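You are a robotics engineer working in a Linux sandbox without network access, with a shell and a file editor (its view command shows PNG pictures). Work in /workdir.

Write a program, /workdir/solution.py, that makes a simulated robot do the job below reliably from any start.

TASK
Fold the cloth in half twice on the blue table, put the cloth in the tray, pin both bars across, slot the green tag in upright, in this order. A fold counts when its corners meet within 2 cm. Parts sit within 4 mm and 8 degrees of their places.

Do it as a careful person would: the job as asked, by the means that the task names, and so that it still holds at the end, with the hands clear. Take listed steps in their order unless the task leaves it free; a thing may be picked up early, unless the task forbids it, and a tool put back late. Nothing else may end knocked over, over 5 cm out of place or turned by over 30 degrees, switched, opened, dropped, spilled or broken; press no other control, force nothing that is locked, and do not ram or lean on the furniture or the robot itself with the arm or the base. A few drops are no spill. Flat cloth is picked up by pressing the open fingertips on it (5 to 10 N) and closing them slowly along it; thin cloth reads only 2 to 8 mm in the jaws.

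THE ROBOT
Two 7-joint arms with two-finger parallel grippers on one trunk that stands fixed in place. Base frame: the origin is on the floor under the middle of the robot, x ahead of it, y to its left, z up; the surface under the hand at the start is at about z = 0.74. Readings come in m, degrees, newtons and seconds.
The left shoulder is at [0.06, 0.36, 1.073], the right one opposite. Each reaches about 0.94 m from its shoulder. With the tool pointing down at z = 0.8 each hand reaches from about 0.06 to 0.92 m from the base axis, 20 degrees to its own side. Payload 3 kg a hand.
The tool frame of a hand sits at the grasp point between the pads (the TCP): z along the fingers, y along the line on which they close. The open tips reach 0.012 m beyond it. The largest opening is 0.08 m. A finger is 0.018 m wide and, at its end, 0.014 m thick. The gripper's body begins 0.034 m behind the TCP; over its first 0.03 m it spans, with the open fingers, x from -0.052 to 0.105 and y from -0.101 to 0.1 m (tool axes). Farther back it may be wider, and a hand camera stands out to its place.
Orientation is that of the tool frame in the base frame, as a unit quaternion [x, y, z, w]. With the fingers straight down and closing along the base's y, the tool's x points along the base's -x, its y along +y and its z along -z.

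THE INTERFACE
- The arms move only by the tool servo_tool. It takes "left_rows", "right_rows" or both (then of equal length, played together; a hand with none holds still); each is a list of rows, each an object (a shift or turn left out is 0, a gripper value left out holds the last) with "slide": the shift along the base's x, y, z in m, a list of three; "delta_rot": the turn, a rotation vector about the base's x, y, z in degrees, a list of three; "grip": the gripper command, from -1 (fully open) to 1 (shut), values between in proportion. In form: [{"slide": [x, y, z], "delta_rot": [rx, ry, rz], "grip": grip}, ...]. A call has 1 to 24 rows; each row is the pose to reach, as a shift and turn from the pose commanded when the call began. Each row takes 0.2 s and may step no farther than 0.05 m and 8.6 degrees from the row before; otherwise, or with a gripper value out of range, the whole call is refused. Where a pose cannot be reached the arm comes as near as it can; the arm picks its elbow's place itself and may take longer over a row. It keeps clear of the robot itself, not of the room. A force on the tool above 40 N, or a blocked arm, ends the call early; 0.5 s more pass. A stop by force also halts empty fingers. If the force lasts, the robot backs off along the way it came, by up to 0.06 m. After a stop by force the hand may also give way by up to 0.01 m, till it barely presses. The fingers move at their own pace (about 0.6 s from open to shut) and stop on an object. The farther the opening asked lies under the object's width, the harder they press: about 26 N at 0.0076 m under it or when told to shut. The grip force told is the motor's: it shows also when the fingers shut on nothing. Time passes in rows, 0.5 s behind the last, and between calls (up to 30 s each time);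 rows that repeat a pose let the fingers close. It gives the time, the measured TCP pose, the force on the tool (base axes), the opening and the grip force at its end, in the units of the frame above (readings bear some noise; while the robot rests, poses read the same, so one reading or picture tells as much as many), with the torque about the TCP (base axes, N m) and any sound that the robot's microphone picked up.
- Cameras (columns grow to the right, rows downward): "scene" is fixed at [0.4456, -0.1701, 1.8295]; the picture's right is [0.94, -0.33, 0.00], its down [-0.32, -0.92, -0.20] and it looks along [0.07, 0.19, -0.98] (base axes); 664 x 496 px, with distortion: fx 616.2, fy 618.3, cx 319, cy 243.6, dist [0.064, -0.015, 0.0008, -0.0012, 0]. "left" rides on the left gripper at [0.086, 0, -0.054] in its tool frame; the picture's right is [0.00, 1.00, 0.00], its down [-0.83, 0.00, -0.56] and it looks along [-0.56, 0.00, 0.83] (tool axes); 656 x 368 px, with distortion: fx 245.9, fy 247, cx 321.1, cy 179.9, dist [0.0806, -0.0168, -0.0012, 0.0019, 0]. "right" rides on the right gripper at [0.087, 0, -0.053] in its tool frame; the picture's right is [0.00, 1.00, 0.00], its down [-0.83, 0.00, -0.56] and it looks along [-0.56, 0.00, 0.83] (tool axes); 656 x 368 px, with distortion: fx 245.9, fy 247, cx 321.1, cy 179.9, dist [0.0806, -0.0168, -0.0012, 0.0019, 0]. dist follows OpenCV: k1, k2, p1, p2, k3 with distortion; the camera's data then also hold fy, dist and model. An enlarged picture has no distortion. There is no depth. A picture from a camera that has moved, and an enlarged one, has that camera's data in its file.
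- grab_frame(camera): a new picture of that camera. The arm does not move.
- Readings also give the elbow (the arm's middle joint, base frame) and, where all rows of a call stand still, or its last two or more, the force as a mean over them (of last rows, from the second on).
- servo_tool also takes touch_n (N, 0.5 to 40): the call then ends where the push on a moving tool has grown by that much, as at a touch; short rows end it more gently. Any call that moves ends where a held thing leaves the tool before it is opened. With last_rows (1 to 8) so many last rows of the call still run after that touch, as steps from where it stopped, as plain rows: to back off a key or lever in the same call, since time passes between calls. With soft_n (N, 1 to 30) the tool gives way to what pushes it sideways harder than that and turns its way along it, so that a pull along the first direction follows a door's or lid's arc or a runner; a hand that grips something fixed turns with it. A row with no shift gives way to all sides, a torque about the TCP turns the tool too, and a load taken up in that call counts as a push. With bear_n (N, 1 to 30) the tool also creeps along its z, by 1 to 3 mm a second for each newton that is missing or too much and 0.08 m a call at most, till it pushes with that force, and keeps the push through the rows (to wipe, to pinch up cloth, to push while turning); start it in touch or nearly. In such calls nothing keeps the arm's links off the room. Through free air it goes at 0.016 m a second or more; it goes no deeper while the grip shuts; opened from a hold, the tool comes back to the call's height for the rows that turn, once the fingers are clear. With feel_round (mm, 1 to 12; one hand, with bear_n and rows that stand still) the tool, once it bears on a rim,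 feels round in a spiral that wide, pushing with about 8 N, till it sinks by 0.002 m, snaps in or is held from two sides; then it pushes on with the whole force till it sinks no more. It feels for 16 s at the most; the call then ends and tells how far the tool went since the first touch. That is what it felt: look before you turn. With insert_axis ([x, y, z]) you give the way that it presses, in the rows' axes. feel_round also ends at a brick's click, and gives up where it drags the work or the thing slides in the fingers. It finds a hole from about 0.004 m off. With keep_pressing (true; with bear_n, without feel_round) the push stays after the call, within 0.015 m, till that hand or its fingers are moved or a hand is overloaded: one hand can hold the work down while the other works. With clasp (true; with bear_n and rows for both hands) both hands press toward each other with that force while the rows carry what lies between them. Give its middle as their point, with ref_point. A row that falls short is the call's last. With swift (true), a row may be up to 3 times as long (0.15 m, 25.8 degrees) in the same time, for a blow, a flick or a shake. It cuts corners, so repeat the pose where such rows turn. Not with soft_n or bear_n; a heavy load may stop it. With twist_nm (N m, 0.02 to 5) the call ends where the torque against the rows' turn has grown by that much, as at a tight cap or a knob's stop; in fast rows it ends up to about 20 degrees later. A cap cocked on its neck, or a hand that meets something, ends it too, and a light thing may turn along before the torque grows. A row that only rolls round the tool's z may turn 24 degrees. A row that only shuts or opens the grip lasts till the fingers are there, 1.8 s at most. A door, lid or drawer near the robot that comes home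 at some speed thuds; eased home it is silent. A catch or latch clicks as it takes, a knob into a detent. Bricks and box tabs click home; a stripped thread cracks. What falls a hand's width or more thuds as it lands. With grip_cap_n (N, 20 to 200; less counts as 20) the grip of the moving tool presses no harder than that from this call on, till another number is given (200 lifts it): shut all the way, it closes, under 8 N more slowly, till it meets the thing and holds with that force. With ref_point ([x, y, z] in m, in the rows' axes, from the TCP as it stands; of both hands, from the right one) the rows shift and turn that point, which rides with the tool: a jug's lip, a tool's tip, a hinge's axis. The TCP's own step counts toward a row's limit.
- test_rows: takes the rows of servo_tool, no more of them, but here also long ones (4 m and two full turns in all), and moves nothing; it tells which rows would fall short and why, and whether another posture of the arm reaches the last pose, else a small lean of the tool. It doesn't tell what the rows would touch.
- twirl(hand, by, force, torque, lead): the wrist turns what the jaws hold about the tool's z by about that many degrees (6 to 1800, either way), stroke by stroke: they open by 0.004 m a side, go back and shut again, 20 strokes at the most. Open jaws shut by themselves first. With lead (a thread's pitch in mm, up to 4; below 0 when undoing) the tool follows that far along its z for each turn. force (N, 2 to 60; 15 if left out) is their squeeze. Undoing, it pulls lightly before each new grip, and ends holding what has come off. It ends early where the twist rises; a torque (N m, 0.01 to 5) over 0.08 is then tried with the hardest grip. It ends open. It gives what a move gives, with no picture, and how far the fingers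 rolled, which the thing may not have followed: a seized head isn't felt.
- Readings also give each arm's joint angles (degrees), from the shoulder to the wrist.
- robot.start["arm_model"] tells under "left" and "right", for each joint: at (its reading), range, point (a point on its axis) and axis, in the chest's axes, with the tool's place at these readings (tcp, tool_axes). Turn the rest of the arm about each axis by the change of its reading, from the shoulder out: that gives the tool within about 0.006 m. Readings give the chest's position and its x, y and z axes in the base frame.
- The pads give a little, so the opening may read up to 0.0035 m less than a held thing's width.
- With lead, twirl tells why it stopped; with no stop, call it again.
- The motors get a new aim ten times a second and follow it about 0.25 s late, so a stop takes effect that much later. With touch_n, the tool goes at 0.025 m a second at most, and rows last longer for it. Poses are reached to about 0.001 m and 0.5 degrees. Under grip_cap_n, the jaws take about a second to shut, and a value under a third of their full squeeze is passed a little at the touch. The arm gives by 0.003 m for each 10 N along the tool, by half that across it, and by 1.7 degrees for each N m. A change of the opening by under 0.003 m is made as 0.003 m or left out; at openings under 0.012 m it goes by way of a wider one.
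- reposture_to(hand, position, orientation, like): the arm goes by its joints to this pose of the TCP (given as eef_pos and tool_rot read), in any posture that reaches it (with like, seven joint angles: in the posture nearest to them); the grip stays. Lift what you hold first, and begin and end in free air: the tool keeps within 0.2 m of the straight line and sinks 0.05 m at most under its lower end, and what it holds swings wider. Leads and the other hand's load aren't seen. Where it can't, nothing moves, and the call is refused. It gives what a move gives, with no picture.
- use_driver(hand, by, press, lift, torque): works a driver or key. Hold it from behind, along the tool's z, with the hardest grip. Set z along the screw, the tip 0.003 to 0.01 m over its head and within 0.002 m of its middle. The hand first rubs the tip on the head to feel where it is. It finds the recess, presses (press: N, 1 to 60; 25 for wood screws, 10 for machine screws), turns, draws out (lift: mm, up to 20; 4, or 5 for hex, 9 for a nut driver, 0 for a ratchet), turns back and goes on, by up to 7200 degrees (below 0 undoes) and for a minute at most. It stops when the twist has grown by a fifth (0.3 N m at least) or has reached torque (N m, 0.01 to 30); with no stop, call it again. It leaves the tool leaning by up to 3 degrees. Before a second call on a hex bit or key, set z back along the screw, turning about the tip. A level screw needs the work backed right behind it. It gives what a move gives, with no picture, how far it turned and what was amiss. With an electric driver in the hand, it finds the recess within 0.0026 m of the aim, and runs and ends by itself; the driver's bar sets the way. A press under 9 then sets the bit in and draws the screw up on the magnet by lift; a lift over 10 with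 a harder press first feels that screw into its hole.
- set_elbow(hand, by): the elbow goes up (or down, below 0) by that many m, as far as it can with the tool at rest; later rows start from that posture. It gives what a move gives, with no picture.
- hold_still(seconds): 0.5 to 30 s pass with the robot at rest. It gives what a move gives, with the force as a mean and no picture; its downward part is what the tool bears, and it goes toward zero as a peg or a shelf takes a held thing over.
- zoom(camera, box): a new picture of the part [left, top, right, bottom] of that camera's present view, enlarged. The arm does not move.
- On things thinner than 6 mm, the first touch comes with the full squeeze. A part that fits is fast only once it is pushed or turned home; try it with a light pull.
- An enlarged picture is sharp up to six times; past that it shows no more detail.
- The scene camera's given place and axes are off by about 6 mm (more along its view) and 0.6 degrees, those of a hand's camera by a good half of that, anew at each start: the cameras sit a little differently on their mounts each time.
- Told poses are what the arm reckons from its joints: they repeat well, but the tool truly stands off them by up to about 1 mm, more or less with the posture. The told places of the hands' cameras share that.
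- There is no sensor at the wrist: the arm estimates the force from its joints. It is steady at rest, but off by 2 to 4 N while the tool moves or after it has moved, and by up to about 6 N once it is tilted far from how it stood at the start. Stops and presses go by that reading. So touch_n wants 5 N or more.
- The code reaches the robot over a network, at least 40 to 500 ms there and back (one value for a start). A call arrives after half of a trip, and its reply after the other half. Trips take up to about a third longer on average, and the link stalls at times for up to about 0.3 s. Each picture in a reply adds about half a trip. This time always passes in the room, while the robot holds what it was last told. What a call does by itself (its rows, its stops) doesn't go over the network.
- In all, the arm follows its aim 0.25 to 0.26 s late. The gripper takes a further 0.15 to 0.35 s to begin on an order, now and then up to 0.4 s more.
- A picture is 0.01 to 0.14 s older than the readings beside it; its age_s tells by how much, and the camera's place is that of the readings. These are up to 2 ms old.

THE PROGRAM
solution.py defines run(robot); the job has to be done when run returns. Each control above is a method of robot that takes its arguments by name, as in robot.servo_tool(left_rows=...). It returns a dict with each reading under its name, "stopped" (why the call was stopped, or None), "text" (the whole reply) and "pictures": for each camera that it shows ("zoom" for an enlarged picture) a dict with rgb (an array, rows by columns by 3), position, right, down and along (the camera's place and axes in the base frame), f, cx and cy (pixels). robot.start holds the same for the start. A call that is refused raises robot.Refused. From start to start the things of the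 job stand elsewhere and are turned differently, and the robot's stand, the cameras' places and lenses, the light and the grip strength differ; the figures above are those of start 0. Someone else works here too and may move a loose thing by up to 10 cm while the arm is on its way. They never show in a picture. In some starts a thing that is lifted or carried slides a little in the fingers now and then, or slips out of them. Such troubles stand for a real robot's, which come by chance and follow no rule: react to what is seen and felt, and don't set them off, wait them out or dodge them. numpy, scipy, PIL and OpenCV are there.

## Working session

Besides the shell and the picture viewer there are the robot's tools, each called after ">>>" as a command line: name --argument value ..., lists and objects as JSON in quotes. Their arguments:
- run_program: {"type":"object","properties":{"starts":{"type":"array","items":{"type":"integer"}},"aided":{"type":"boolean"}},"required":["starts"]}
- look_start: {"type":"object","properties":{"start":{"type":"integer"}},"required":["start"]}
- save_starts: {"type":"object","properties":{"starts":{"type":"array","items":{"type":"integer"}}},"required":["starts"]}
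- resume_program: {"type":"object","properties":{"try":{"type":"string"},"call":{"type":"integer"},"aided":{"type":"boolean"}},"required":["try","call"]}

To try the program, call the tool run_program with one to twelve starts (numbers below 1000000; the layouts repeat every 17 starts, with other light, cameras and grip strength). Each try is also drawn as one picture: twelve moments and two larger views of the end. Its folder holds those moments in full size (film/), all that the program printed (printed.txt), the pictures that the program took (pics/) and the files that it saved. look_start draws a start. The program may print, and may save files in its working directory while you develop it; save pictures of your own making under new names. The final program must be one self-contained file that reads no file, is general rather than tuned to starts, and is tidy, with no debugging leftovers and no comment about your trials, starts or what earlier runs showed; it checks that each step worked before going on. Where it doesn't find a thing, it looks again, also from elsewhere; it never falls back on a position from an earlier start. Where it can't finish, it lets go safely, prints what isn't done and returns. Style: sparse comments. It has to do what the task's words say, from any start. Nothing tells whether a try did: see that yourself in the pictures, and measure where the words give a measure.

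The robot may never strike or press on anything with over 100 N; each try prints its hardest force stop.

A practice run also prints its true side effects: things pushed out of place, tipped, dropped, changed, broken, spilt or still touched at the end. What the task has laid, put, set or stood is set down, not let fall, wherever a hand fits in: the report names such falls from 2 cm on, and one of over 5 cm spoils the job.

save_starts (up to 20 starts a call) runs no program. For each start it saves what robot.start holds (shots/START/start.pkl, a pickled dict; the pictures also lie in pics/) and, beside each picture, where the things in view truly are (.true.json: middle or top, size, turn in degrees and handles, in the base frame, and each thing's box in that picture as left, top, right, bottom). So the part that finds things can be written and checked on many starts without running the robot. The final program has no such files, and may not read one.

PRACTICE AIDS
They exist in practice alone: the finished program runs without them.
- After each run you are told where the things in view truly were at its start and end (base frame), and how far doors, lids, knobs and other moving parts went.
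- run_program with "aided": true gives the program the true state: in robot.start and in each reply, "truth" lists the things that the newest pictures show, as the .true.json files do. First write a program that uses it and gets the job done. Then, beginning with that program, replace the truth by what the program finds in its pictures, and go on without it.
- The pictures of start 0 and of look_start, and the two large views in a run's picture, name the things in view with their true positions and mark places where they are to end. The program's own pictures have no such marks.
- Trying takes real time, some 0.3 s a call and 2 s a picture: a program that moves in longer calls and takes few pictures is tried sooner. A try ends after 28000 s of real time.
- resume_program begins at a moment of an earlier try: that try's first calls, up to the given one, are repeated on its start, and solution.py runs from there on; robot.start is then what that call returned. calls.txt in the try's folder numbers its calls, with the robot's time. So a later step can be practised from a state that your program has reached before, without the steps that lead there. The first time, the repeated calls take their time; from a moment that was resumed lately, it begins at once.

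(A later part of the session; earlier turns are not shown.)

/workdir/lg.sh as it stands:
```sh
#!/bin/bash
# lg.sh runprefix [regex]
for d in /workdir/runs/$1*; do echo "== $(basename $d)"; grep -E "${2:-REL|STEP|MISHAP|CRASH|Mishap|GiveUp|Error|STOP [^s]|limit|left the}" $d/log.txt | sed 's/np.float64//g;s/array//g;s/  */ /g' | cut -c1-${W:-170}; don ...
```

```bash
cd /workdir; sed -i 's/out\[:4\]/out[:8]/' t_pairs.py; python3 t_pairs.py 105; W=150 ./lg.sh 105 "MISHAP|CRASH|STOP [^s]|END"
```

```text
105_116 | [0,8 -2,4 m-1.8 s1.0] 194/138 b(11,2) f(0,-13) > b(6,2) f(8,-16) o(-9,2) G18 | 207/117 b(7,4) f(-5,-11) > b(1,8) f(2,-14) o(-8,1) G14
105_117 | [0,8 -2,3 m4. s26.5] 196/142 b(9,-1) f(-2,-18) > b(6,-1) f(1,-21) o(15,6) G26 | 194/137 b(16,-15) f(-7,-12) > b(14,-12) f(3,-19) o(5,5) G25 | 197/141 b(18,-18) f(-11,-3) > b(19,-14) f(-1,-7) o(5,-2) G24 | 193/137 b(20,-21) f(-12,-5) > b(21,-15) f(0,-8) o(8,-3) G26
105_118 | [1,8 -2,4 m-3.3 s1.0] 192/137 b(11,0) f(-2,-12) > b(8,2) f(5,-13) o(-5,3) G14 | 208/122 b(9,4) f(-1,-13) > b(2,4) f(7,-16) o(-17,4) G22 | 224/108 b(13,-3) f(-6,-8) > b(8,-1) f(0,-9) o(-9,-7) G21
105_119 | [1,6 0,2 m0.6 s-0.5] 192/137 b(10,10) f(-1,-4) > b(5,8) f(5,-5) o(-9,-2) G14 | 192/135 b(12,7) f(-4,5) > b(6,10) f(2,-2) o(-6,-6) G14
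105_121 | [2,7 -2,6 m-3.2 s-1.5] 191/134 b(10,3) f(-1,-14) > b(7,2) f(4,-16) o(6,6) G18 | 194/140 b(13,-1) f(-5,-10) > b(11,0) f(0,-17) o(15,8) G27 | 192/135 b(10,1) f(-2,-19) > b(5,3) f(4,-21) o(6,7) G22 | 196/136 b(8,3) f(0,-18) > b(6,5) f(4,-26) o(12,2) G26
105_122 | [1,7 -2,2 m4.1 s1.5] 189/151 b(18,-8) f(-6,-10) > b(16,-5) f(9,-16) o(-2,20) G33 | 192/136 b(18,-7) f(-14,4) > b(16,-6) f(-2,-2) o(-6,5) G18 | 193/137 b(18,-8) f(-15,6) > b(14,-7) f(-9,1) o(-4,-2) G17
105_123 | [2,7 -2,4 m3.8 s1.5] 193/139 b(9,3) f(-1,-12) > b(6,1) f(4,-16) o(-7,1) G17 | 194/137 b(8,1) f(-2,-16) > b(6,-3) f(-2,-22) o(-6,9) G22 | 194/136 b(6,-2) f(2,-24) > b(3,-2) f(6,-29) o(2,18) G35
== 105_start116
 307.8 MISHAP <lambda> the bar was missed
 469.9 REL END x -773 -781 -769 -783 | u 54 53 62 64 | L 300 302 303 305 | GAP 15 top 0.787 p60
== 105_start117
 535.9 REL END x -785 -769 -776 -784 | u 78 57 59 59 | L 303 302 303 305 | GAP 26 top 0.779 p73
== 105_start118
 355.9 MISHAP clamp the cloth is not seen hanging from the rod
 365.1 MISHAP clamp the cloth is not seen hanging from the rod
 374.2 MISHAP clamp the cloth is not seen hanging from the rod
 383.2 MISHAP clamp the cloth is not seen hanging from the rod
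 383.2 CRASH ^^^^^^^^^^^^^^^^^^^^^^^^^^^^^^^^^^^^^^ | File "solution.py", line 221, in steps | note("STEP", name, "call", robot.n); step() | ~~~~^^ | 
== 105_start119
 87.3 MISHAP lay_out_rod the bar was moved
 446.6 REL END x -765 -774 -775 -777 | u 53 47 55 57 | L 300 303 303 305 | GAP 14 top 0.779 p54
== 105_start120
 174.7 CRASH ~~~~^^ | File "solution.py", line 1262, in hang_on_rod | self.attempt(self.lift_strip, *HANDS) | ~~~~~~~~~~~~^^^^^^^^^^^^^^^^^^^^^^^^^ | 
== 105_start121
 558.1 MISHAP <lambda> stopped in row 1 (right hand): the held thing left the tool; the commanded pose is now the measured one
 577.2 MISHAP <lambda> stopped in row 5 (right hand): the held thing left the tool; the commanded pose is now the measured one
 634.5 mv r [ 850.6 -449.5 768. ] w19.8 F[2 2 5] J[ -4 76 -5 40 6 64 -18] STOP out of reach
 634.5 STOP ['right hand out of reach, approached as far as the arm can: row 9 (row 9: the arm is stretched; short by 0.007 m and 0.0 degrees)'] [[-4.
 634.5 MISHAP <lambda> out of reach
 752.3 REL END x -702 -704 -671 -699 | u 105 100 100 105 | L 302 304 304 306 | GAP 33 top 0.788 p88
== 105_start122
 93.9 MISHAP lay_out_rod the bar was missed
 548.7 REL END x -825 -818 -824 -823 | u 127 113 129 120 | L 301 305 303 305 | GAP 17 top 0.805 p63
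== 105_start123
 564.8 REL END x -905 -903 -871 -900 | u 53 51 46 53 | L 302 303 302 304 | GAP 35 top 0.767 p62
```

```bash
cd /workdir; wc -l src/*.py; cat mk.sh; cat dev/r3.py
```

```text
  144 src/a_base.py
  148 src/b_see.py
  276 src/c_find.py
  167 src/d_arms.py
   77 src/dbg.py
  710 src/e_job.py
   14 src/f_run.py
 1536 total
#!/bin/bash
# dev build: mk.sh extra files
cd /workdir; cat src/a_base.py src/dbg.py src/b_see.py src/c_find.py src/d_arms.py src/e_job.py "$@" > solution.py; python -m py_compile solution.py


def run(robot):
    robot = Counted(robot); job = Job(robot); arms = job.arms
    A = lambda n, *h: (n, lambda: job.attempt(getattr(job, n), *h, tries=7))
    P = lambda n: (n, getattr(job, n))
    try:
        steps(robot, job, [P("prepare"), A("fold_lengthwise", *HANDS), P("hang_on_rod"), P("fold_crosswise"), P("stow"), P("pin_bars"), A("slot_tag", *HANDS)])
        arms.home(*HANDS); say(job, "END")
    except Exception:
        import traceback; note("CRASH", traceback.format_exc()[-500:].replace("\n", " | "))
```

```bash
cd /workdir; cat src/a_base.py src/b_see.py
```

```text
"""Fold a cloth twice, lay it in the tray, pin both bars across it and slot the green tag in.

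The second fold is made over one of the bars, which then carries the cloth to the tray.
"""
import re
from contextlib import suppress
from itertools import permutations, product

import cv2
import numpy as np
from scipy.ndimage import map_coordinates, median_filter
from scipy.optimize import least_squares
from scipy.spatial.transform import Rotation

X, Y, Z = np.eye(3)
HANDS = ("left", "right")
SIDE = {"left": 1, "right": -1}
SHOULDER = {"left": np.array([0.06, 0.36, 1.073]), "right": np.array([0.06, -0.36, 1.073])}
CAMERA = np.array([0.086, 0, -0.054])
CAMERA_AXES = np.array([[0, 1, 0], [-0.83, 0, -0.56], [-0.56, 0, 0.83]])
FINGER_ROW = 228
STRETCH = 0.705

TABLE = 0.74
CLOTH = (0.26, 0.36)
BAR = (0.25, 0.022)
BAR_HEIGHT = 0.016
HOLE = 0.113
BAR_GRIP = TABLE + 0.0155
BAR_PITCH = -6
ROD_GRIP = 0.085
ROD_LEAD = 0.025
SPAN = 0.16
EDGE = 0.195
LEGS = 0.338
HANG = 0.995
MEET = 0.02
SLACKS = (0, 0.001, 0.002, 0.003)
TRAY = (0.257, 0.207)
RIM = TABLE + 0.035
PINS = (-0.05, 0.05)
POCKET = -0.135
TAG = (0.05, 0.07)
TAG_THICKNESS = 0.004
TAG_TOP = TABLE + 0.075
TAG_GRIP = TAG_TOP - 0.012


class GiveUp(Exception):
    """The job cannot be finished."""


class Mishap(Exception):
    """A move did not go as planned; the step may be tried again."""


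def vec(*values):
    return np.array(values, float)


def unit(v):
    return v / np.linalg.norm(v)


def level(p, z):
    return vec(p[0], p[1], z)


def heading(yaw):
    return vec(np.cos(np.radians(yaw)), np.sin(np.radians(yaw)), 0)


def bearing(v):
    return float(np.degrees(np.arctan2(v[1], v[0])))


def wrap(angle, period=360):
    return (angle + period / 2) % period - period / 2


def spin(axis, angle):
    return Rotation.from_rotvec(axis * angle, degrees=True)


def facing(yaw, pitch=0.0):
    """Fingers down and closing across `yaw`; the camera rides behind, and rises with `pitch`."""
    return spin(Z, yaw) * spin(Y, pitch + 180)


def yaw_of(turn):
    return bearing(turn.apply(Y)) - 90


def wrist_yaw(hand, turn):
    """The yaw of a turn, counted within the range that this wrist can sweep."""
    centre = -90 if hand == "left" else 70
    return centre + wrap(yaw_of(turn) - centre)


def opposed(hand, course, pitch):
    """The turn with which the hands face each other, the right one looking along `course`."""
    return facing(course - 180 * (hand == "left"), pitch)


def walk(offsets, step):
    """Evenly spaced points along a chain of offsets from the origin."""
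    chain = np.array([np.zeros(3), *offsets])
    way = np.r_[0, np.cumsum(np.linalg.norm(np.diff(chain, axis=0), axis=1))]
    marks = np.linspace(0, way[-1], int(np.ceil(way[-1] / step)) + 1)[1:]
    return np.transpose([np.interp(marks, way, part) for part in chain.T])


def opening(width):
    return float(np.clip(1 - width / 0.04, -1, 1))


def outside(a, b, size):
    """Signed distance from the outline of a centred rectangle."""
    return np.maximum(np.abs(a) - size[0] / 2, np.abs(b) - size[1] / 2)


def gap_to(points, thing, size):
    """Signed distance from the outline of a thing, given as (middle, heading)."""
    offset = points - thing[0]
    return outside(offset @ heading(thing[1]), offset @ heading(thing[1] + 90), size)


def stretch(hand, position, turn):
    """How far the wrist is from the shoulder in this pose."""
    along = turn.apply(Z)
    offset = position - 0.207 * along - SHOULDER[hand]
    return float(np.hypot(offset @ along, np.linalg.norm(np.cross(offset, along)) - 0.088))


def leaning(hand, position, turn, pivot, axis=None, most=40):
    """The pose, swung about the pivot no further than it takes to bring it within reach."""
    outward = np.cross(level(pivot - SHOULDER[hand], 0), Z)
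    axis = unit(outward) if axis is None else axis * np.sign(axis @ outward)
    for angle in range(most + 1):
        swing = spin(axis, angle)
        pose = pivot + swing.apply(position - pivot), swing * turn
        if stretch(hand, *pose) <= STRETCH:
            break
    return pose


class View:
    """A picture and its camera; `mount` corrects the camera's told turn (rad) and place (m)."""

    def __init__(self, picture, gains, mount=np.zeros(6), jaws=np.inf):
        self.picture, self.rgb, self.jaws = picture, (picture["rgb"] * gains).astype(np.float32), jaws
        self.remount(mount)

    def remount(self, mount):
        told = np.array([self.picture[k] for k in ("right", "down", "along")], float)
        self.axes = Rotation.from_rotvec(mount[:3]).as_matrix() @ told
        self.eye = np.array(self.picture["position"], float) + mount[3:] @ told

    def project(self, points):
        c = self.picture
        k1, k2, p1, p2, k3 = c.get("dist", np.zeros(5))
        q = (points - self.eye) @ self.axes.T
        x, y = np.clip(np.moveaxis(q[..., :2] / np.maximum(q[..., 2:], 1e-6), -1, 0), -1.6, 1.6)
        r = x * x + y * y
        gain = 1 + r * (k1 + r * (k2 + r * k3))
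        return (c["cx"] + c["f"] * (x * gain + 2 * p1 * x * y + p2 * (r + 2 * x * x)),
                c["cy"] + c.get("fy", c["f"]) * (y * gain + 2 * p2 * x * y + p1 * (r + 2 * y * y)))

    def shows(self, points):
        u, v = self.project(points)
        clear = (v < FINGER_ROW) | (np.abs(u - self.picture["cx"]) < 1170 * (self.jaws - 0.02))
        return clear & (u > 1) & (v > 1) & (u < self.rgb.shape[1] - 2) & (v < self.rgb.shape[0] - 2)


class Plan:
    """A view redrawn to scale on a plane: rows run along `first`, columns along `second`."""

    def __init__(self, view, centre, reach, step, first=X, second=None):
        self.centre, self.step, self.first = centre, step, first
        self.second = np.cross(Z, first) if second is None else second
        self.half = np.round(np.array(reach) / step).astype(int)
        self.points = self.at(*np.indices(2 * self.half + 1))
        u, v = (a.astype(np.float32) for a in view.project(self.points))
        self.rgb = np.maximum(cv2.remap(view.rgb, u, v, cv2.INTER_CUBIC, borderMode=cv2.BORDER_REPLICATE), 1)
        self.seen = view.shows(self.points)

    def at(self, row, column):
        return self.centre + self.step * (np.multiply.outer(row - self.half[0], self.first)
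                                          + np.multiply.outer(column - self.half[1], self.second))

    def index(self, points):
        return [(points - self.centre) @ axis / self.step + half
                for axis, half in zip((self.first, self.second), self.half)]

    def blur(self, image, sigma):
        return cv2.GaussianBlur(image.astype(np.float32), (0, 0), sigma / self.step)

    def match(self, image, shape, reach, turns):
        """The best place and turn of a template shape(along, across), and its score."""
        span = np.arange(-int(reach / self.step), int(reach / self.step) + 1) * self.step
        a, b = np.meshgrid(span, span, indexing="ij")
        image = (image * self.seen).astype(np.float32)
        best = None
        for turn in turns:
            c, s, _ = heading(turn)
            kernel = shape(c * a + s * b, c * b - s * a).astype(np.float32)
            score = cv2.filter2D(image, -1, kernel / np.abs(kernel).sum(), borderType=cv2.BORDER_CONSTANT)
            if best is None or score.max() > best[2]:
                best = (self.at(*np.unravel_index(score.argmax(), score.shape)),
                        bearing(self.first) + turn, float(score.max()))
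        return best


def white_balance(rgb):
    """The gains that take a camera's colour cast out of the palest things in its picture."""
    white = np.median(rgb[rgb[..., 2] >= np.percentile(rgb[..., 2], 97)], axis=0) + 1
    return np.clip(white[1] / white, 0.85, 1.15)


def ramp(x, low, high):
    return np.clip((x - low) / (high - low), 0, 1)


def contrast(rgb, first, second):
    return (rgb[..., first] - rgb[..., second]) / (rgb[..., first] + rgb[..., second] + 8)


def blueness(rgb):
    return ramp(contrast(rgb, 2, 0), -0.02, 0.06) * ramp(rgb[..., 2], 45, 70)


def yellowness(rgb):
    return ramp(contrast(rgb, 1, 2), 0.2, 0.32) * (np.abs(contrast(rgb, 0, 1) - 0.07) < 0.12)


def greenness(rgb):
    return ramp(np.minimum(contrast(rgb, 1, 0), contrast(rgb, 1, 2)), 0.05, 0.15)


def tint(plan, first, second):
    rgb = plan.blur(plan.rgb, 0.0004) + 4
    return np.log(rgb[..., first] / rgb[..., second])


def patches(mask, least):
    """The mask without its specks of fewer pixels."""
    _, labels, stats, _ = cv2.connectedComponentsWithStats(mask.astype(np.uint8))
    return (labels > 0) & (stats[labels, cv2.CC_STAT_AREA] >= least)


def table_colour(plan):
    blue = plan.seen & (contrast(plan.rgb, 2, 0) > 0.07)
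    return np.median(plan.rgb[blue if blue.any() else ...].reshape(-1, 3), axis=0)


def edge_shape(size, width):
    def shape(a, b):
        d = outside(a, b, size) / width
        return -d * np.exp(-d * d)
    return shape


def find_mount(views, middle, yaw):
    """The camera correction under which all views of the flat cloth agree, if there is one."""
    def mismatch(mount):
        samples = []
        for view, plan, layer, (eye, axes) in zip(views, plans, layers, told):
            view.remount(mount)
            rays = (points - view.eye) @ view.axes.T @ axes
            hits = eye + rays * (middle[2] - eye[2]) / rays[:, 2:]
            samples.append(map_coordinates(layer, plan.index(hits), order=1, mode="nearest"))
        return np.concatenate([(samples[i] - samples[j])[shown[i] & shown[j]]
                               for i in range(len(views)) for j in range(i)])

    middle, half = level(middle, TABLE + 0.002), np.array(CLOTH) / 2
    told = [(view.eye, view.axes) for view in views]
    plans = [Plan(view, middle, half + 0.05, 0.001, heading(yaw)) for view in views]
    lights = [np.log(plan.rgb[..., 0] + plan.rgb[..., 2] + 10) for plan in plans]
    grid = (slice(35, -35, 3),) * 2
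    points = plans[0].points[grid].reshape(-1, 3)
    shown = [(plan.blur(plan.seen, 0.008) > 0.97)[grid].ravel() for plan in plans]
    usual = np.repeat([0.006, 0.003], 3)
    for mount in np.r_[np.zeros((1, 6)), 2 * np.diag(usual), -2 * np.diag(usual)]:
        for sigma, doubt in ((0.006, 4), (0.002, 1)):
            layers = [plan.blur(light, sigma) - plan.blur(light, 2.5 * sigma) for plan, light in zip(plans, lights)]
            layers = [layer / layer[grid].ravel()[seen].std() for layer, seen in zip(layers, shown)]
            mount = least_squares(lambda m: np.r_[mismatch(m), doubt * m / usual], mount, x_scale=usual,
                                  loss="soft_l1", f_scale=0.5, max_nfev=12).x
        if np.std(mismatch(mount)) < 0.45:
            note("mismatch", np.std(mismatch(mount)))  # dbg
            return mount
    return None
```

```bash
cd /workdir; cat src/c_find.py src/d_arms.py
```

```text
def cloth_cover(plan):
    """1 on the cloth, white and stripes alike, and 0 on the table."""
    blue, table = plan.rgb[..., 2], table_colour(plan)[2]
    white = np.percentile(blue[plan.seen], 97) if plan.seen.any() else 255
    cover = ramp(blue, 0.7 * table + 0.3 * white, 0.4 * table + 0.6 * white + 1)
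    return cover * (contrast(plan.rgb, 2, 0) > -0.1)


def find_table(view):
    """The blue table's near right corner."""
    def shape(a, b):
        d = np.maximum(-a, -b) / 0.008
        return -d * np.exp(-d * d)

    plan = Plan(view, vec(0.4, -0.33, TABLE), (0.3, 0.35), 0.003)
    place, _, score = plan.match(blueness(plan.rgb), shape, 0.2, [0])
    return place if score > 0.2 else None


def find_cloth(view, near, reach, width=CLOTH[0]):
    """The middle and the turn of the cloth, lying open or as a strip of that width."""
    plan = Plan(view, level(near, TABLE + 0.002), np.array(CLOTH) / 2 + reach + 0.03, 0.003)
    cover = plan.blur(cloth_cover(plan), 0.003)
    place, yaw, score = plan.match(cover, edge_shape((width, CLOTH[1]), 0.02), 0.26, range(-30, 31, 2))
    return (place, yaw) if score > 0.25 else None


def find_cloth_end(view, near, outward, width):
    """The middle of a short edge of the flat cloth, if it is as wide as it should be."""
    plan = Plan(view, level(near, TABLE + 0.002), (0.07, width / 2 + 0.04), 0.0005, outward)
    cover = (plan.blur(cloth_cover(plan), 0.001) > 0.5).astype(np.uint8)
    labels = cv2.connectedComponents(cv2.morphologyEx(cover, cv2.MORPH_CLOSE, np.ones((21, 21))))[1]
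    cover = (labels > 0) & (labels == labels[20, plan.half[1]])
    rows, columns = np.nonzero(cv2.morphologyEx(cover.astype(np.uint8), cv2.MORPH_OPEN, np.ones((13, 13))))
    corners = []
    for side in (-1, 1):
        column = plan.half[1] + side * width / 2 / plan.step
        reach = rows + side * columns
        if not len(reach):
            return None
        tip = reach > reach.max() - 0.008 / plan.step
        corner = rows[tip].max(), side * (side * columns[tip]).max()
        if np.hypot(corner[0] - plan.half[0], corner[1] - column) > 0.05 / plan.step or not plan.seen[corner]:
            return None
        corners.append(plan.at(*corner))
    note("  end width", round(np.linalg.norm(corners[0] - corners[1]) * 1000))  # dbg
    return (corners[0] + corners[1]) / 2 if abs(np.linalg.norm(corners[0] - corners[1]) - width) < 0.015 else None


def find_leg_tip(view, near, along):
    """Where the outermost corner of a leg that hangs over the table appears, in the level plane through `near`."""
    plan = Plan(view, near, (0.07, 0.022), 0.0004, along)
    shade = cv2.blur(tint(plan, 2, 0), (1, 3))
    table = np.maximum(median_filter(shade, (1, 25)), np.percentile(shade, 70) - 0.15)
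    cloth = cv2.morphologyEx(((shade < table - 0.05) & plan.seen).astype(np.uint8), cv2.MORPH_CLOSE, np.ones((9, 7)))
    rows, columns = np.nonzero(patches(cloth, 300))
    if not len(rows) or rows.max() > len(shade) - 10:
        raise Mishap("the cloth is not seen hanging from the rod")
    return plan.at(rows.max() - 1, columns[rows > rows.max() - 0.008 / plan.step].mean())


def find_hem(view, near, along):
    """Both corners of a leg that has been laid down; each layer ends in a dark stripe with white beside it."""
    def band(image, first, last):
        return np.mean([np.roll(image, -k, 1) for k in range(first, last)], axis=0)

    plan = Plan(view, near, (0.045, 0.06), 0.0004, along, np.cross(along, Z))
    blue, light = tint(plan, 2, 1), np.log(plan.blur(plan.rgb[..., 0], 0.0004) + 4)
    darker = np.minimum(band(light, 3, 12), band(light, 14, 32)) - band(light, -9, -3)
    bluer = band(blue, -9, -3) - np.maximum(band(blue, 3, 32) + 0.1, np.median(blue[-20:]))
    hems = patches((darker > 0.3) & (bluer > 0.07) & plan.seen, 30)
    hems[:, -32:] = False
    top = np.nonzero(hems.any(1))[0].max(initial=0)
    hems[:, np.abs(np.arange(hems.shape[1]) - np.argmax(hems[max(top - 12, 0):].any(0)) + 10) > 45] = False
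    rows = np.nonzero(hems.any(1))[0][-70:]
    if len(rows) < 40:
        return None
    rise = np.gradient(light, axis=1)
    edge = median_filter([k + rise[row, k:k + 9].argmax() for row, k in zip(rows, hems[rows].argmax(1))], 5)
    edge, rows = np.interp(np.arange(rows[0], top + 1), rows, edge).astype(int), np.arange(rows[0], top + 1)
    # The upper layer's edge shows as a bright line across the stripe, or as a step in it.
    stripe = band(light, -9, -3)[rows, edge]
    marks = (stripe - median_filter(stripe, 15) + 0.1 * np.abs(np.gradient(edge)))[:-4]
    upper = marks.argmax() if marks.max() > 0.12 else len(rows) - 1
    note("  hem mark", round(marks.max(), 2))  # dbg
    return np.array([plan.at(rows[k], np.median(edge[max(k - 7, 0):max(k - 1, 1)]) - 13) for k in (len(rows) - 1, upper)])


def find_upper_hem(view, near, along):
    """The rear corner of the leg that is laid last, which shows white against the floor."""
    plan = Plan(view, near, (0.035, 0.04), 0.0004, along, np.cross(along, Z))
    red = plan.blur(plan.rgb[..., 0], 0.0005)
    floor, white = np.percentile((red * plan.seen)[:100, :65], 75), np.percentile(red, 95)
    cloth = cv2.morphologyEx(((red > 0.55 * floor + 0.45 * white) & plan.seen).astype(np.uint8), cv2.MORPH_OPEN, np.ones((3, 3)))
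    _, labels, stats, _ = cv2.connectedComponentsWithStats(cv2.morphologyEx(cloth, cv2.MORPH_CLOSE, np.ones((1, 21))))
    if white < 1.25 * floor or len(stats) < 2:
        return None
    rows, columns = np.nonzero(labels == 1 + stats[1:, cv2.CC_STAT_AREA].argmax())
    corner = np.argmax(0.35 * rows - columns)
    return plan.at(rows[corner], columns[corner]) if columns[corner] > 5 else None


def find_corners(view, hem, along):
    """The folded cloth's four corners, given where the lower pair was laid.

    The top corner, white on white, is told by the first stripe that has no other one close behind it.
    """
    ahead = np.cross(along, Z)
    plan = Plan(view, hem[0] + 0.025 * ahead + 0.004 * Z, (0.04, 0.06), 0.0004, along, ahead)
    red, shade = plan.blur(plan.rgb[..., 0], 0.0005), tint(plan, 2, 0)
    bright = red > np.percentile(red, 85)
    white = patches((red > 0.8 * np.median(red[bright])) & (shade < np.median(shade[bright]) + 0.07), 400)
    if not white.any():
        return None
    inside = cv2.morphologyEx(np.pad(white, 40).astype(np.uint8), cv2.MORPH_CLOSE, np.ones((1, 31)))[40:-40, 40:-40] > 0
    count, labels = cv2.connectedComponents(patches(inside & (shade > np.median(shade[white]) + 0.2), 150).astype(np.uint8))
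    ends = []
    for label in range(1, count):
        rows, columns = np.nonzero(labels == label)
        if rows.min() < 10:
            ends.append(plan.at(rows.max(), columns[rows > rows.max() - 25].mean()))
    ends.sort(key=lambda end: end @ ahead)
    tops = [end - 0.008 * ahead for end, following in zip(ends, ends[1:]) if (following - end) @ ahead > 0.0195]
    rows, columns = np.nonzero(white)
    outermost = np.argmax(rows - columns)
    corners = np.array([*hem, plan.at(rows[outermost], columns[outermost]), *tops[:1]])[:, :2]
    global DBG; DBG = plan, white, labels, corners  # dbg
    note("REL corners", ((corners - hem[0][:2]) * 1000).round().tolist())  # dbg
    return corners if tops else None


def find_tray(view, near, reach):
    """The middle of the tray's rim and its turn: first by its grey outline, then by the rim's bright line."""
    def rim_line(a, b):
        return np.exp(-(outside(a, b, TRAY) / 0.002) ** 2) * ((np.abs(a) < 0.11) | (np.abs(b) < 0.085))

    def misfit(pose):
        points = place + vec(pose[0], pose[1], 0) + spin(Z, yaw + pose[2]).apply(rim * (1 + pose[3]))
        return 1 - map_coordinates(lines, plan.index(points), order=1)

    plan = Plan(view, level(near, RIM), np.array(TRAY) / 2 + reach + 0.02, 0.002)
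    tint = contrast(plan.rgb, 2, 0) / max(contrast(table_colour(plan), 2, 0), 0.05)
    grey = (1 - ramp(tint, 0.35, 0.75)) * (1 - cloth_cover(plan))
    place, yaw, score = plan.match(grey - 0.5, edge_shape(TRAY, 0.008), 0.18, range(-36, 37, 2))
    if score < 0.14:
        return None
    s0 = score  # dbg
    plan = Plan(view, place, np.array(TRAY) / 2 + 0.02, 0.001, heading(yaw))
    light = np.log(plan.rgb[..., 0] + plan.rgb[..., 1] + 10)
    lines = np.clip(plan.blur(light, 0.001) - plan.blur(light, 0.003), -0.1, 0.1) * 10
    place, yaw, score = plan.match(lines, rim_line, 0.145, np.arange(-2, 2.1, 0.5))
    if score < 0.25:
        return None
    t = np.linspace(-0.42, 0.42, 80)
    rim = np.concatenate([np.c_[a + 0 * t, b + 0 * t, 0 * t] for a, b in ((t, 0.5), (t, -0.5), (0.5, t), (-0.5, t))])
    rim *= (*TRAY, 0)
    pose = least_squares(misfit, np.zeros(4), x_scale=(0.001, 0.001, 0.5, 0.01)).x
    note("tray", round(s0, 2), round(score, 2), pose * (1000, 1000, 1, 100))  # dbg
    return place + vec(pose[0], pose[1], 0), yaw + pose[2]


def find_bars(view, near, reach):
    """The middles and headings of the bars that lie flat on the table."""
    def shape(a, b):
        d = outside(a, b, BAR)
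        return (d < 0) - 0.5 * (np.abs(d - 0.01) < 0.006)

    plan = Plan(view, level(near, TABLE + BAR_HEIGHT), (reach + 0.13,) * 2, 0.003)
    yellow, bars = yellowness(plan.rgb), []
    for _ in range(2):
        place, yaw, score = plan.match(yellow, shape, 0.15, range(0, 180, 3))
        note("bar", round(score, 2))  # dbg
        if score < 0.33:
            break
        yellow[gap_to(plan.points, (place, yaw), BAR) < 0.002] = 0
        bars.append((place, yaw))
    return bars


def find_hole(view, near, axis=X, across=None):
    """The middle of a bar's hole, in the plane of its top face."""
    def shape(a, b):
        r = np.hypot(a, b)
        ring, disc = (r > 0.0055) & (r < 0.009), r < 0.0045
        return ring / ring.sum() - disc / disc.sum()

    plan = Plan(view, near, (0.026, 0.02), 0.00025, axis, across)
    light = plan.rgb[..., 1] / max(np.percentile(plan.rgb[..., 1] * yellowness(plan.rgb), 85), 60)
    face = ramp(light, 0.65, 0.9) * ramp(contrast(plan.rgb, 1, 2), 0.1, 0.2)
    place, _, score = plan.match(face, shape, 0.009, [0])
    note("  hole score", round(score, 2))  # dbg
    return place if score > 0.27 else None


def refine_bar(view, middle, course):
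    """A bar's middle and heading by its two holes."""
    first, second = (find_hole(view, middle + end * HOLE * heading(course), heading(course)) for end in (-1, 1))
    if first is None or second is None or abs(np.linalg.norm(second - first) - 2 * HOLE) > 0.007:
        return None
    return (first + second) / 2, bearing(second - first)


def find_rod(view, near, course):
    """The middle and heading of a bar of which only the near end shows from under the cloth."""
    def shape(a, b):
        d = np.maximum(-a, np.abs(b) - BAR[1] / 2) / 0.006
        return -d * np.exp(-d * d) * (a < 0.07)

    plan = Plan(view, near - 0.1 * heading(course), (0.15, 0.13), 0.0015, heading(course))
    end, course, score = plan.match(yellowness(plan.rgb), shape, 0.075, range(-30, 31))
    note("  rod score", round(score, 2))  # dbg
    hole = find_hole(view, end + 0.012 * heading(course), heading(course)) if score > 0.25 else None
    return None if hole is None else (hole + HOLE * heading(course), course)


def find_sag(view, tip, ahead):
    """How far the lower edge of a rod's end face, seen from the front, lies under the given place."""
    plan = Plan(view, tip - 0.025 * Z, (0.045, 0.018), 0.0005, -Z, ahead)
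    paint = (contrast(plan.rgb, 1, 2) > 0.45) & (np.abs(contrast(plan.rgb, 0, 1) - 0.12) < 0.17) & plan.seen
    rows = np.nonzero(paint.sum(1) > 0.008 / plan.step)[0]
    if len(rows) < 5:
        raise Mishap("the rod's tip is not to be seen")
    return (tip - plan.at(rows.max(), 0))[2]


def is_pinned(view, middle, course):
    """Whether both ends of a bar lie on the rim at this place, judged by its far top edge in a slanted view."""
    plan = Plan(view, level(middle, RIM + BAR_HEIGHT), (0.04, 0.15), 0.0005, heading(course - 90))
    yellow = patches((yellowness(plan.rgb) > 0.5) & plan.seen, 2000)
    rows, columns = np.nonzero(yellow)
    if not len(rows):
        return False
    across, along = (rows - plan.half[0]) * plan.step, (columns - plan.half[1]) * plan.step
    edges = [across[np.abs(along - end * 0.09) < 0.008].max(initial=-1) - BAR[1] / 2 - 0.002 for end in (-1, 1)]
    note("REL pinned", np.round(np.array([*edges, along.min() + BAR[0] / 2, along.max() - BAR[0] / 2]) * 1000, 1))  # dbg
    return np.abs([*edges, (along.min() + along.max()) / 2]).max() < 0.005


def find_green(view, near, reach, step=0.002):
    """The outline of the largest green patch, in the level plane through `near`."""
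    plan = Plan(view, near, (reach + 0.04,) * 2, step)
    green = ((plan.blur(greenness(plan.rgb), step) > 0.5) & plan.seen).astype(np.uint8)
    outlines = cv2.findContours(green, cv2.RETR_EXTERNAL, cv2.CHAIN_APPROX_NONE)[0]
    hull = max((cv2.convexHull(outline) for outline in outlines), key=cv2.contourArea, default=None)
    if hull is None or cv2.contourArea(hull) * step ** 2 < 1e-4:
        return None
    return plan.at(*hull[:, 0, ::-1].T)


def find_tag(view, near):
    """The middle and heading of the upright green tag's top edge, seen slantwise from one face."""
    ring = find_green(view, level(near, TAG_TOP), 0.04, 0.0004)
    if ring is None:
        return None
    away, sides = unit(level(ring.mean(0) - view.eye, 0)), []
    for a, b in permutations(ring, 2):
        beyond = np.cross(Z, unit(b - a))
        if abs(np.linalg.norm(b - a) - TAG[0]) < 0.005 and beyond @ away > 0.3 and ((ring - a) @ beyond).max() < 0.002:
            sides.append((np.linalg.norm(b - a), (a + b) / 2 - 0.001 * beyond, bearing(b - a)))
    return max(sides, key=lambda side: side[0])[1:] if sides else None


def find_fallen_tag(view, near):
    """The middle of the green tag if it lies flat, and the heading of its top end, where the lettering is."""
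    ring = find_green(view, level(near, TABLE + TAG_THICKNESS), 0.1, 0.001)
    if ring is None:
        return None
    centre, size, turn = cv2.minAreaRect(ring[:, :2].astype(np.float32))
    note("  fallen size", np.round(np.array(size) * 1000))  # dbg
    if np.abs(np.sort(size) - TAG).max() > 0.008:
        return None
    middle, course = level(centre, ring[0, 2]), turn + 90 * (size[1] > size[0])
    red = Plan(view, middle, (0.03, 0.02), 0.0005, heading(course)).rgb[..., 0]
    return middle, wrap(course + 180 * (red[:60].mean() > red[60:].mean()))


class Arms:
    """Moves and cameras, in poses of the base frame."""

    def __init__(self, robot):
        self.robot, self.reading = robot, robot.start
        self.mount = {hand: np.zeros(6) for hand in HANDS}
        self.gains = {camera: white_balance(picture["rgb"]) for camera, picture in robot.start["pictures"].items()}

    def place(self, hand):
        return vec(*self.reading[hand + "_eef_pos"])

    def turn(self, hand):
        return Rotation.from_quat(self.reading[hand + "_tool_rot"])

    def pose(self, hand):
        return self.place(hand), self.turn(hand)

    def width(self, hand):
        return self.reading[hand + "_grip_width"]

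    def holds(self, hand):
        return self.reading[hand + "_grip_force"] > 5 and self.width(hand) > 0.001

    def play(self, paths, **options):
        """Runs rows of (position, turn, width or None); True if a touch ended them."""
        first, alarms = 0, 0
        while first < len(next(iter(paths.values()))):
            rows = {hand: path[first:first + 24] for hand, path in paths.items()}
            orders = {hand + "_rows": [self.row(hand, *row) for row in rows[hand]] for hand in rows}
            self.reading = self.robot.servo_tool(**orders, **options)
            stop = self.reading["stopped"] or ("out of reach" if "out of reach" in self.reading["text"] else "")
            moved(self, rows, stop)  # dbg
            # Cloth that shifts in the jaws is reported as lost, though they still read its thickness.
            alarm = re.search(r"row (\d+) \((\w+) hand\): the held thing left", stop)
            if alarm and self.width(alarm[2]) > 0.001 and alarms < 4:
                first, alarms = first + int(alarm[1]) - 1, alarms + 1
            elif "as much as was asked" in stop:
                return True
            elif stop:
                raise Mishap(stop)
            else:
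                first += 24
        return False

    def row(self, hand, position, turn, width):
        start, start_turn = self.pose(hand)
        row = {"slide": (position - start).tolist(),
               "delta_rot": (turn * start_turn.inv()).as_rotvec(degrees=True).tolist()}
        return row if width is None else dict(row, grip=opening(width))

    def move(self, goals, step=0.04, width=None, rest=0, **options):
        """Takes hands straight to their (position, turn), never twisting a wrist the short way past its stop."""
        legs, count = {}, 1
        for hand, (position, turn) in goals.items():
            start, start_turn = self.pose(hand)
            yaws = wrist_yaw(hand, start_turn), wrist_yaw(hand, turn)
            tilt = spin(Z, -yaws[0]) * start_turn
            change = (spin(Z, -yaws[1]) * turn * tilt.inv()).as_rotvec(degrees=True)
            legs[hand] = (start, position - start, yaws[0], yaws[1] - yaws[0], tilt, change)
            count = max(count, np.linalg.norm(position - start) / step,
                        (abs(yaws[1] - yaws[0]) + np.linalg.norm(change)) / 8)
        shares = list(np.linspace(0, 1, int(np.ceil(count)) + 1)[1:]) + [1] * rest
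        return self.play({hand: [(start + t * way, spin(Z, yaw + t * twist) * spin(change, t) * tilt, width)
                                 for t in shares]
                          for hand, (start, way, yaw, twist, tilt, change) in legs.items()}, **options)

    def go(self, hand, position, turn=None, **options):
        return self.move({hand: (position, self.turn(hand) if turn is None else turn)}, **options)

    def lower(self, hand, goal, step=0.005, force=9):
        """Feels its way down to the goal; False if something is in the way. A single stop may be noise."""
        for _ in range(2):
            if not self.go(hand, goal, step=step, touch_n=force) or self.place(hand)[2] < goal[2] + 0.003:
                return True
        return False

    def shift(self, hands, way, **options):
        return self.move({hand: (self.place(hand) + way, self.turn(hand)) for hand in hands}, **options)

    def trace(self, hands, offsets, step=0.012, **options):
        """Shifts hands at an even pace through a chain of offsets from where they are."""
        self.play({hand: [(self.place(hand) + point, self.turn(hand), None) for point in walk(offsets, step)]
                   for hand in hands}, **options)

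    def between(self):
        return (self.place("left") + self.place("right")) / 2

    def swing(self, hands, start, goal, angle, step=0.02, pace=4):
        """Gently carries a point of what the hands hold from start to goal, turning it about the upright."""
        angle = wrap(angle)
        count = int(np.pi / 2 * max(np.linalg.norm(goal - start) / step, abs(angle) / pace, 2))
        paths = {hand: [] for hand in hands}
        for t in [*(0.5 - 0.5 * np.cos(np.linspace(0, np.pi, count + 2)[1:])), 1, 1]:
            for hand in hands:
                position, turn = self.pose(hand)
                point = start + t * (goal - start) + spin(Z, t * angle).apply(position - start)
                paths[hand].append((*leaning(hand, point, spin(Z, t * angle) * turn, point), None))
        self.play(paths)

    def grip(self, hands, widths, **options):
        self.play({hand: [(*self.pose(hand), width) for width in widths] for hand in hands}, **options)

    def rise(self, hand, height):
        position, turn = self.pose(hand)
        if position[2] < height - 0.005:
            self.go(hand, level(position, height), step=0.025)

    def let_go(self, *hands):
        """Sets down what the hands hold, and lifts them off it."""
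        held = [hand for hand in hands if self.holds(hand)]
        drop = min((self.place(hand)[2] - BAR_GRIP for hand in held), default=0)
        if drop > 0.005:
            with suppress(Mishap):
                self.shift(held, -drop * Z, step=0.005, touch_n=8)
        for hand in hands:
            with suppress(Mishap):
                self.grip([hand], [np.clip(self.width(hand) + 0.012, 0.034, 0.08)] * 2)
            with suppress(Mishap):
                self.rise(hand, 0.88)

    def home(self, *hands):
        for hand in hands:
            self.rise(hand, 0.92)
        self.move({hand: (vec(0.42, SHOULDER[hand][1] * 1.4, 1.05), facing(0)) for hand in hands}, width=0.08)
        for hand in hands:
            self.settle(hand)

    def view(self, camera, fingers=True):
        reply = self.robot.grab_frame(camera=camera)
        picture = reply["pictures"][camera]
        saw(self, camera, reply)  # dbg
        if camera == "scene":
            return View(picture, self.gains[camera])
        return View(picture, self.gains[camera], self.mount[camera], self.width(camera) if fingers else np.inf)

    def zoom(self, hand, point):
        """An enlarged view round a point, by the hand's camera."""
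        position, turn = self.pose(hand)
        lens, half = self.robot.start["pictures"][hand], np.array([120, 70])
        ray = CAMERA_AXES @ (turn.inv().apply(point - position) - CAMERA)
        pixel = lens["f"] * ray[:2] / ray[2] + (lens["cx"], lens["cy"])
        pixel = np.clip(pixel, half, lens["rgb"].shape[1::-1] - half).astype(int)
        reply = self.robot.zoom(camera=hand, box=np.r_[pixel - half, pixel + half].tolist())
        saw(self, hand, reply, "z")  # dbg
        return View(reply["pictures"]["zoom"], self.gains[hand], self.mount[hand])

    def settle(self, hand, pace=360):
        """Brings the elbow back over the line from shoulder to tool, where the joints have most room."""
        position, turn = self.pose(hand)
        joints, out = vec(*self.reading[hand + "_joint angles"]), bearing(position - SHOULDER[hand])
        change = vec(-SIDE[hand] * out, 0, 0, joints[3], 0, 45, SIDE[hand] * (wrist_yaw(hand, turn) - out)) - joints
        drift = np.abs(change[[0, 2, 4]]).max()
        for share in np.linspace(0, 1, int(np.ceil((drift - 15) / pace)) + 1)[1:] if drift > 15 else ():
            with suppress(self.robot.Refused):
                self.reading = self.robot.reposture_to(hand=hand, position=position.tolist(), orientation=turn.as_quat().tolist(),
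                                                       like=(joints + share * change).tolist())
                moved(self, [hand], "settle")  # dbg

    def look(self, hand, target, yaw, pitch, distance, close=False, **options):
        """A view of the target by the hand's camera, which faces along `yaw`."""
        turn, slant = facing(yaw, pitch), np.radians(25 - pitch)
        eye = target + distance * (Z * np.cos(slant) - heading(yaw) * np.sin(slant))
        self.rise(hand, 0.88)
        self.go(hand, *leaning(hand, eye - turn.apply(CAMERA), turn, target), rest=1, **options)
        return self.zoom(hand, target) if close else self.view(hand)
```

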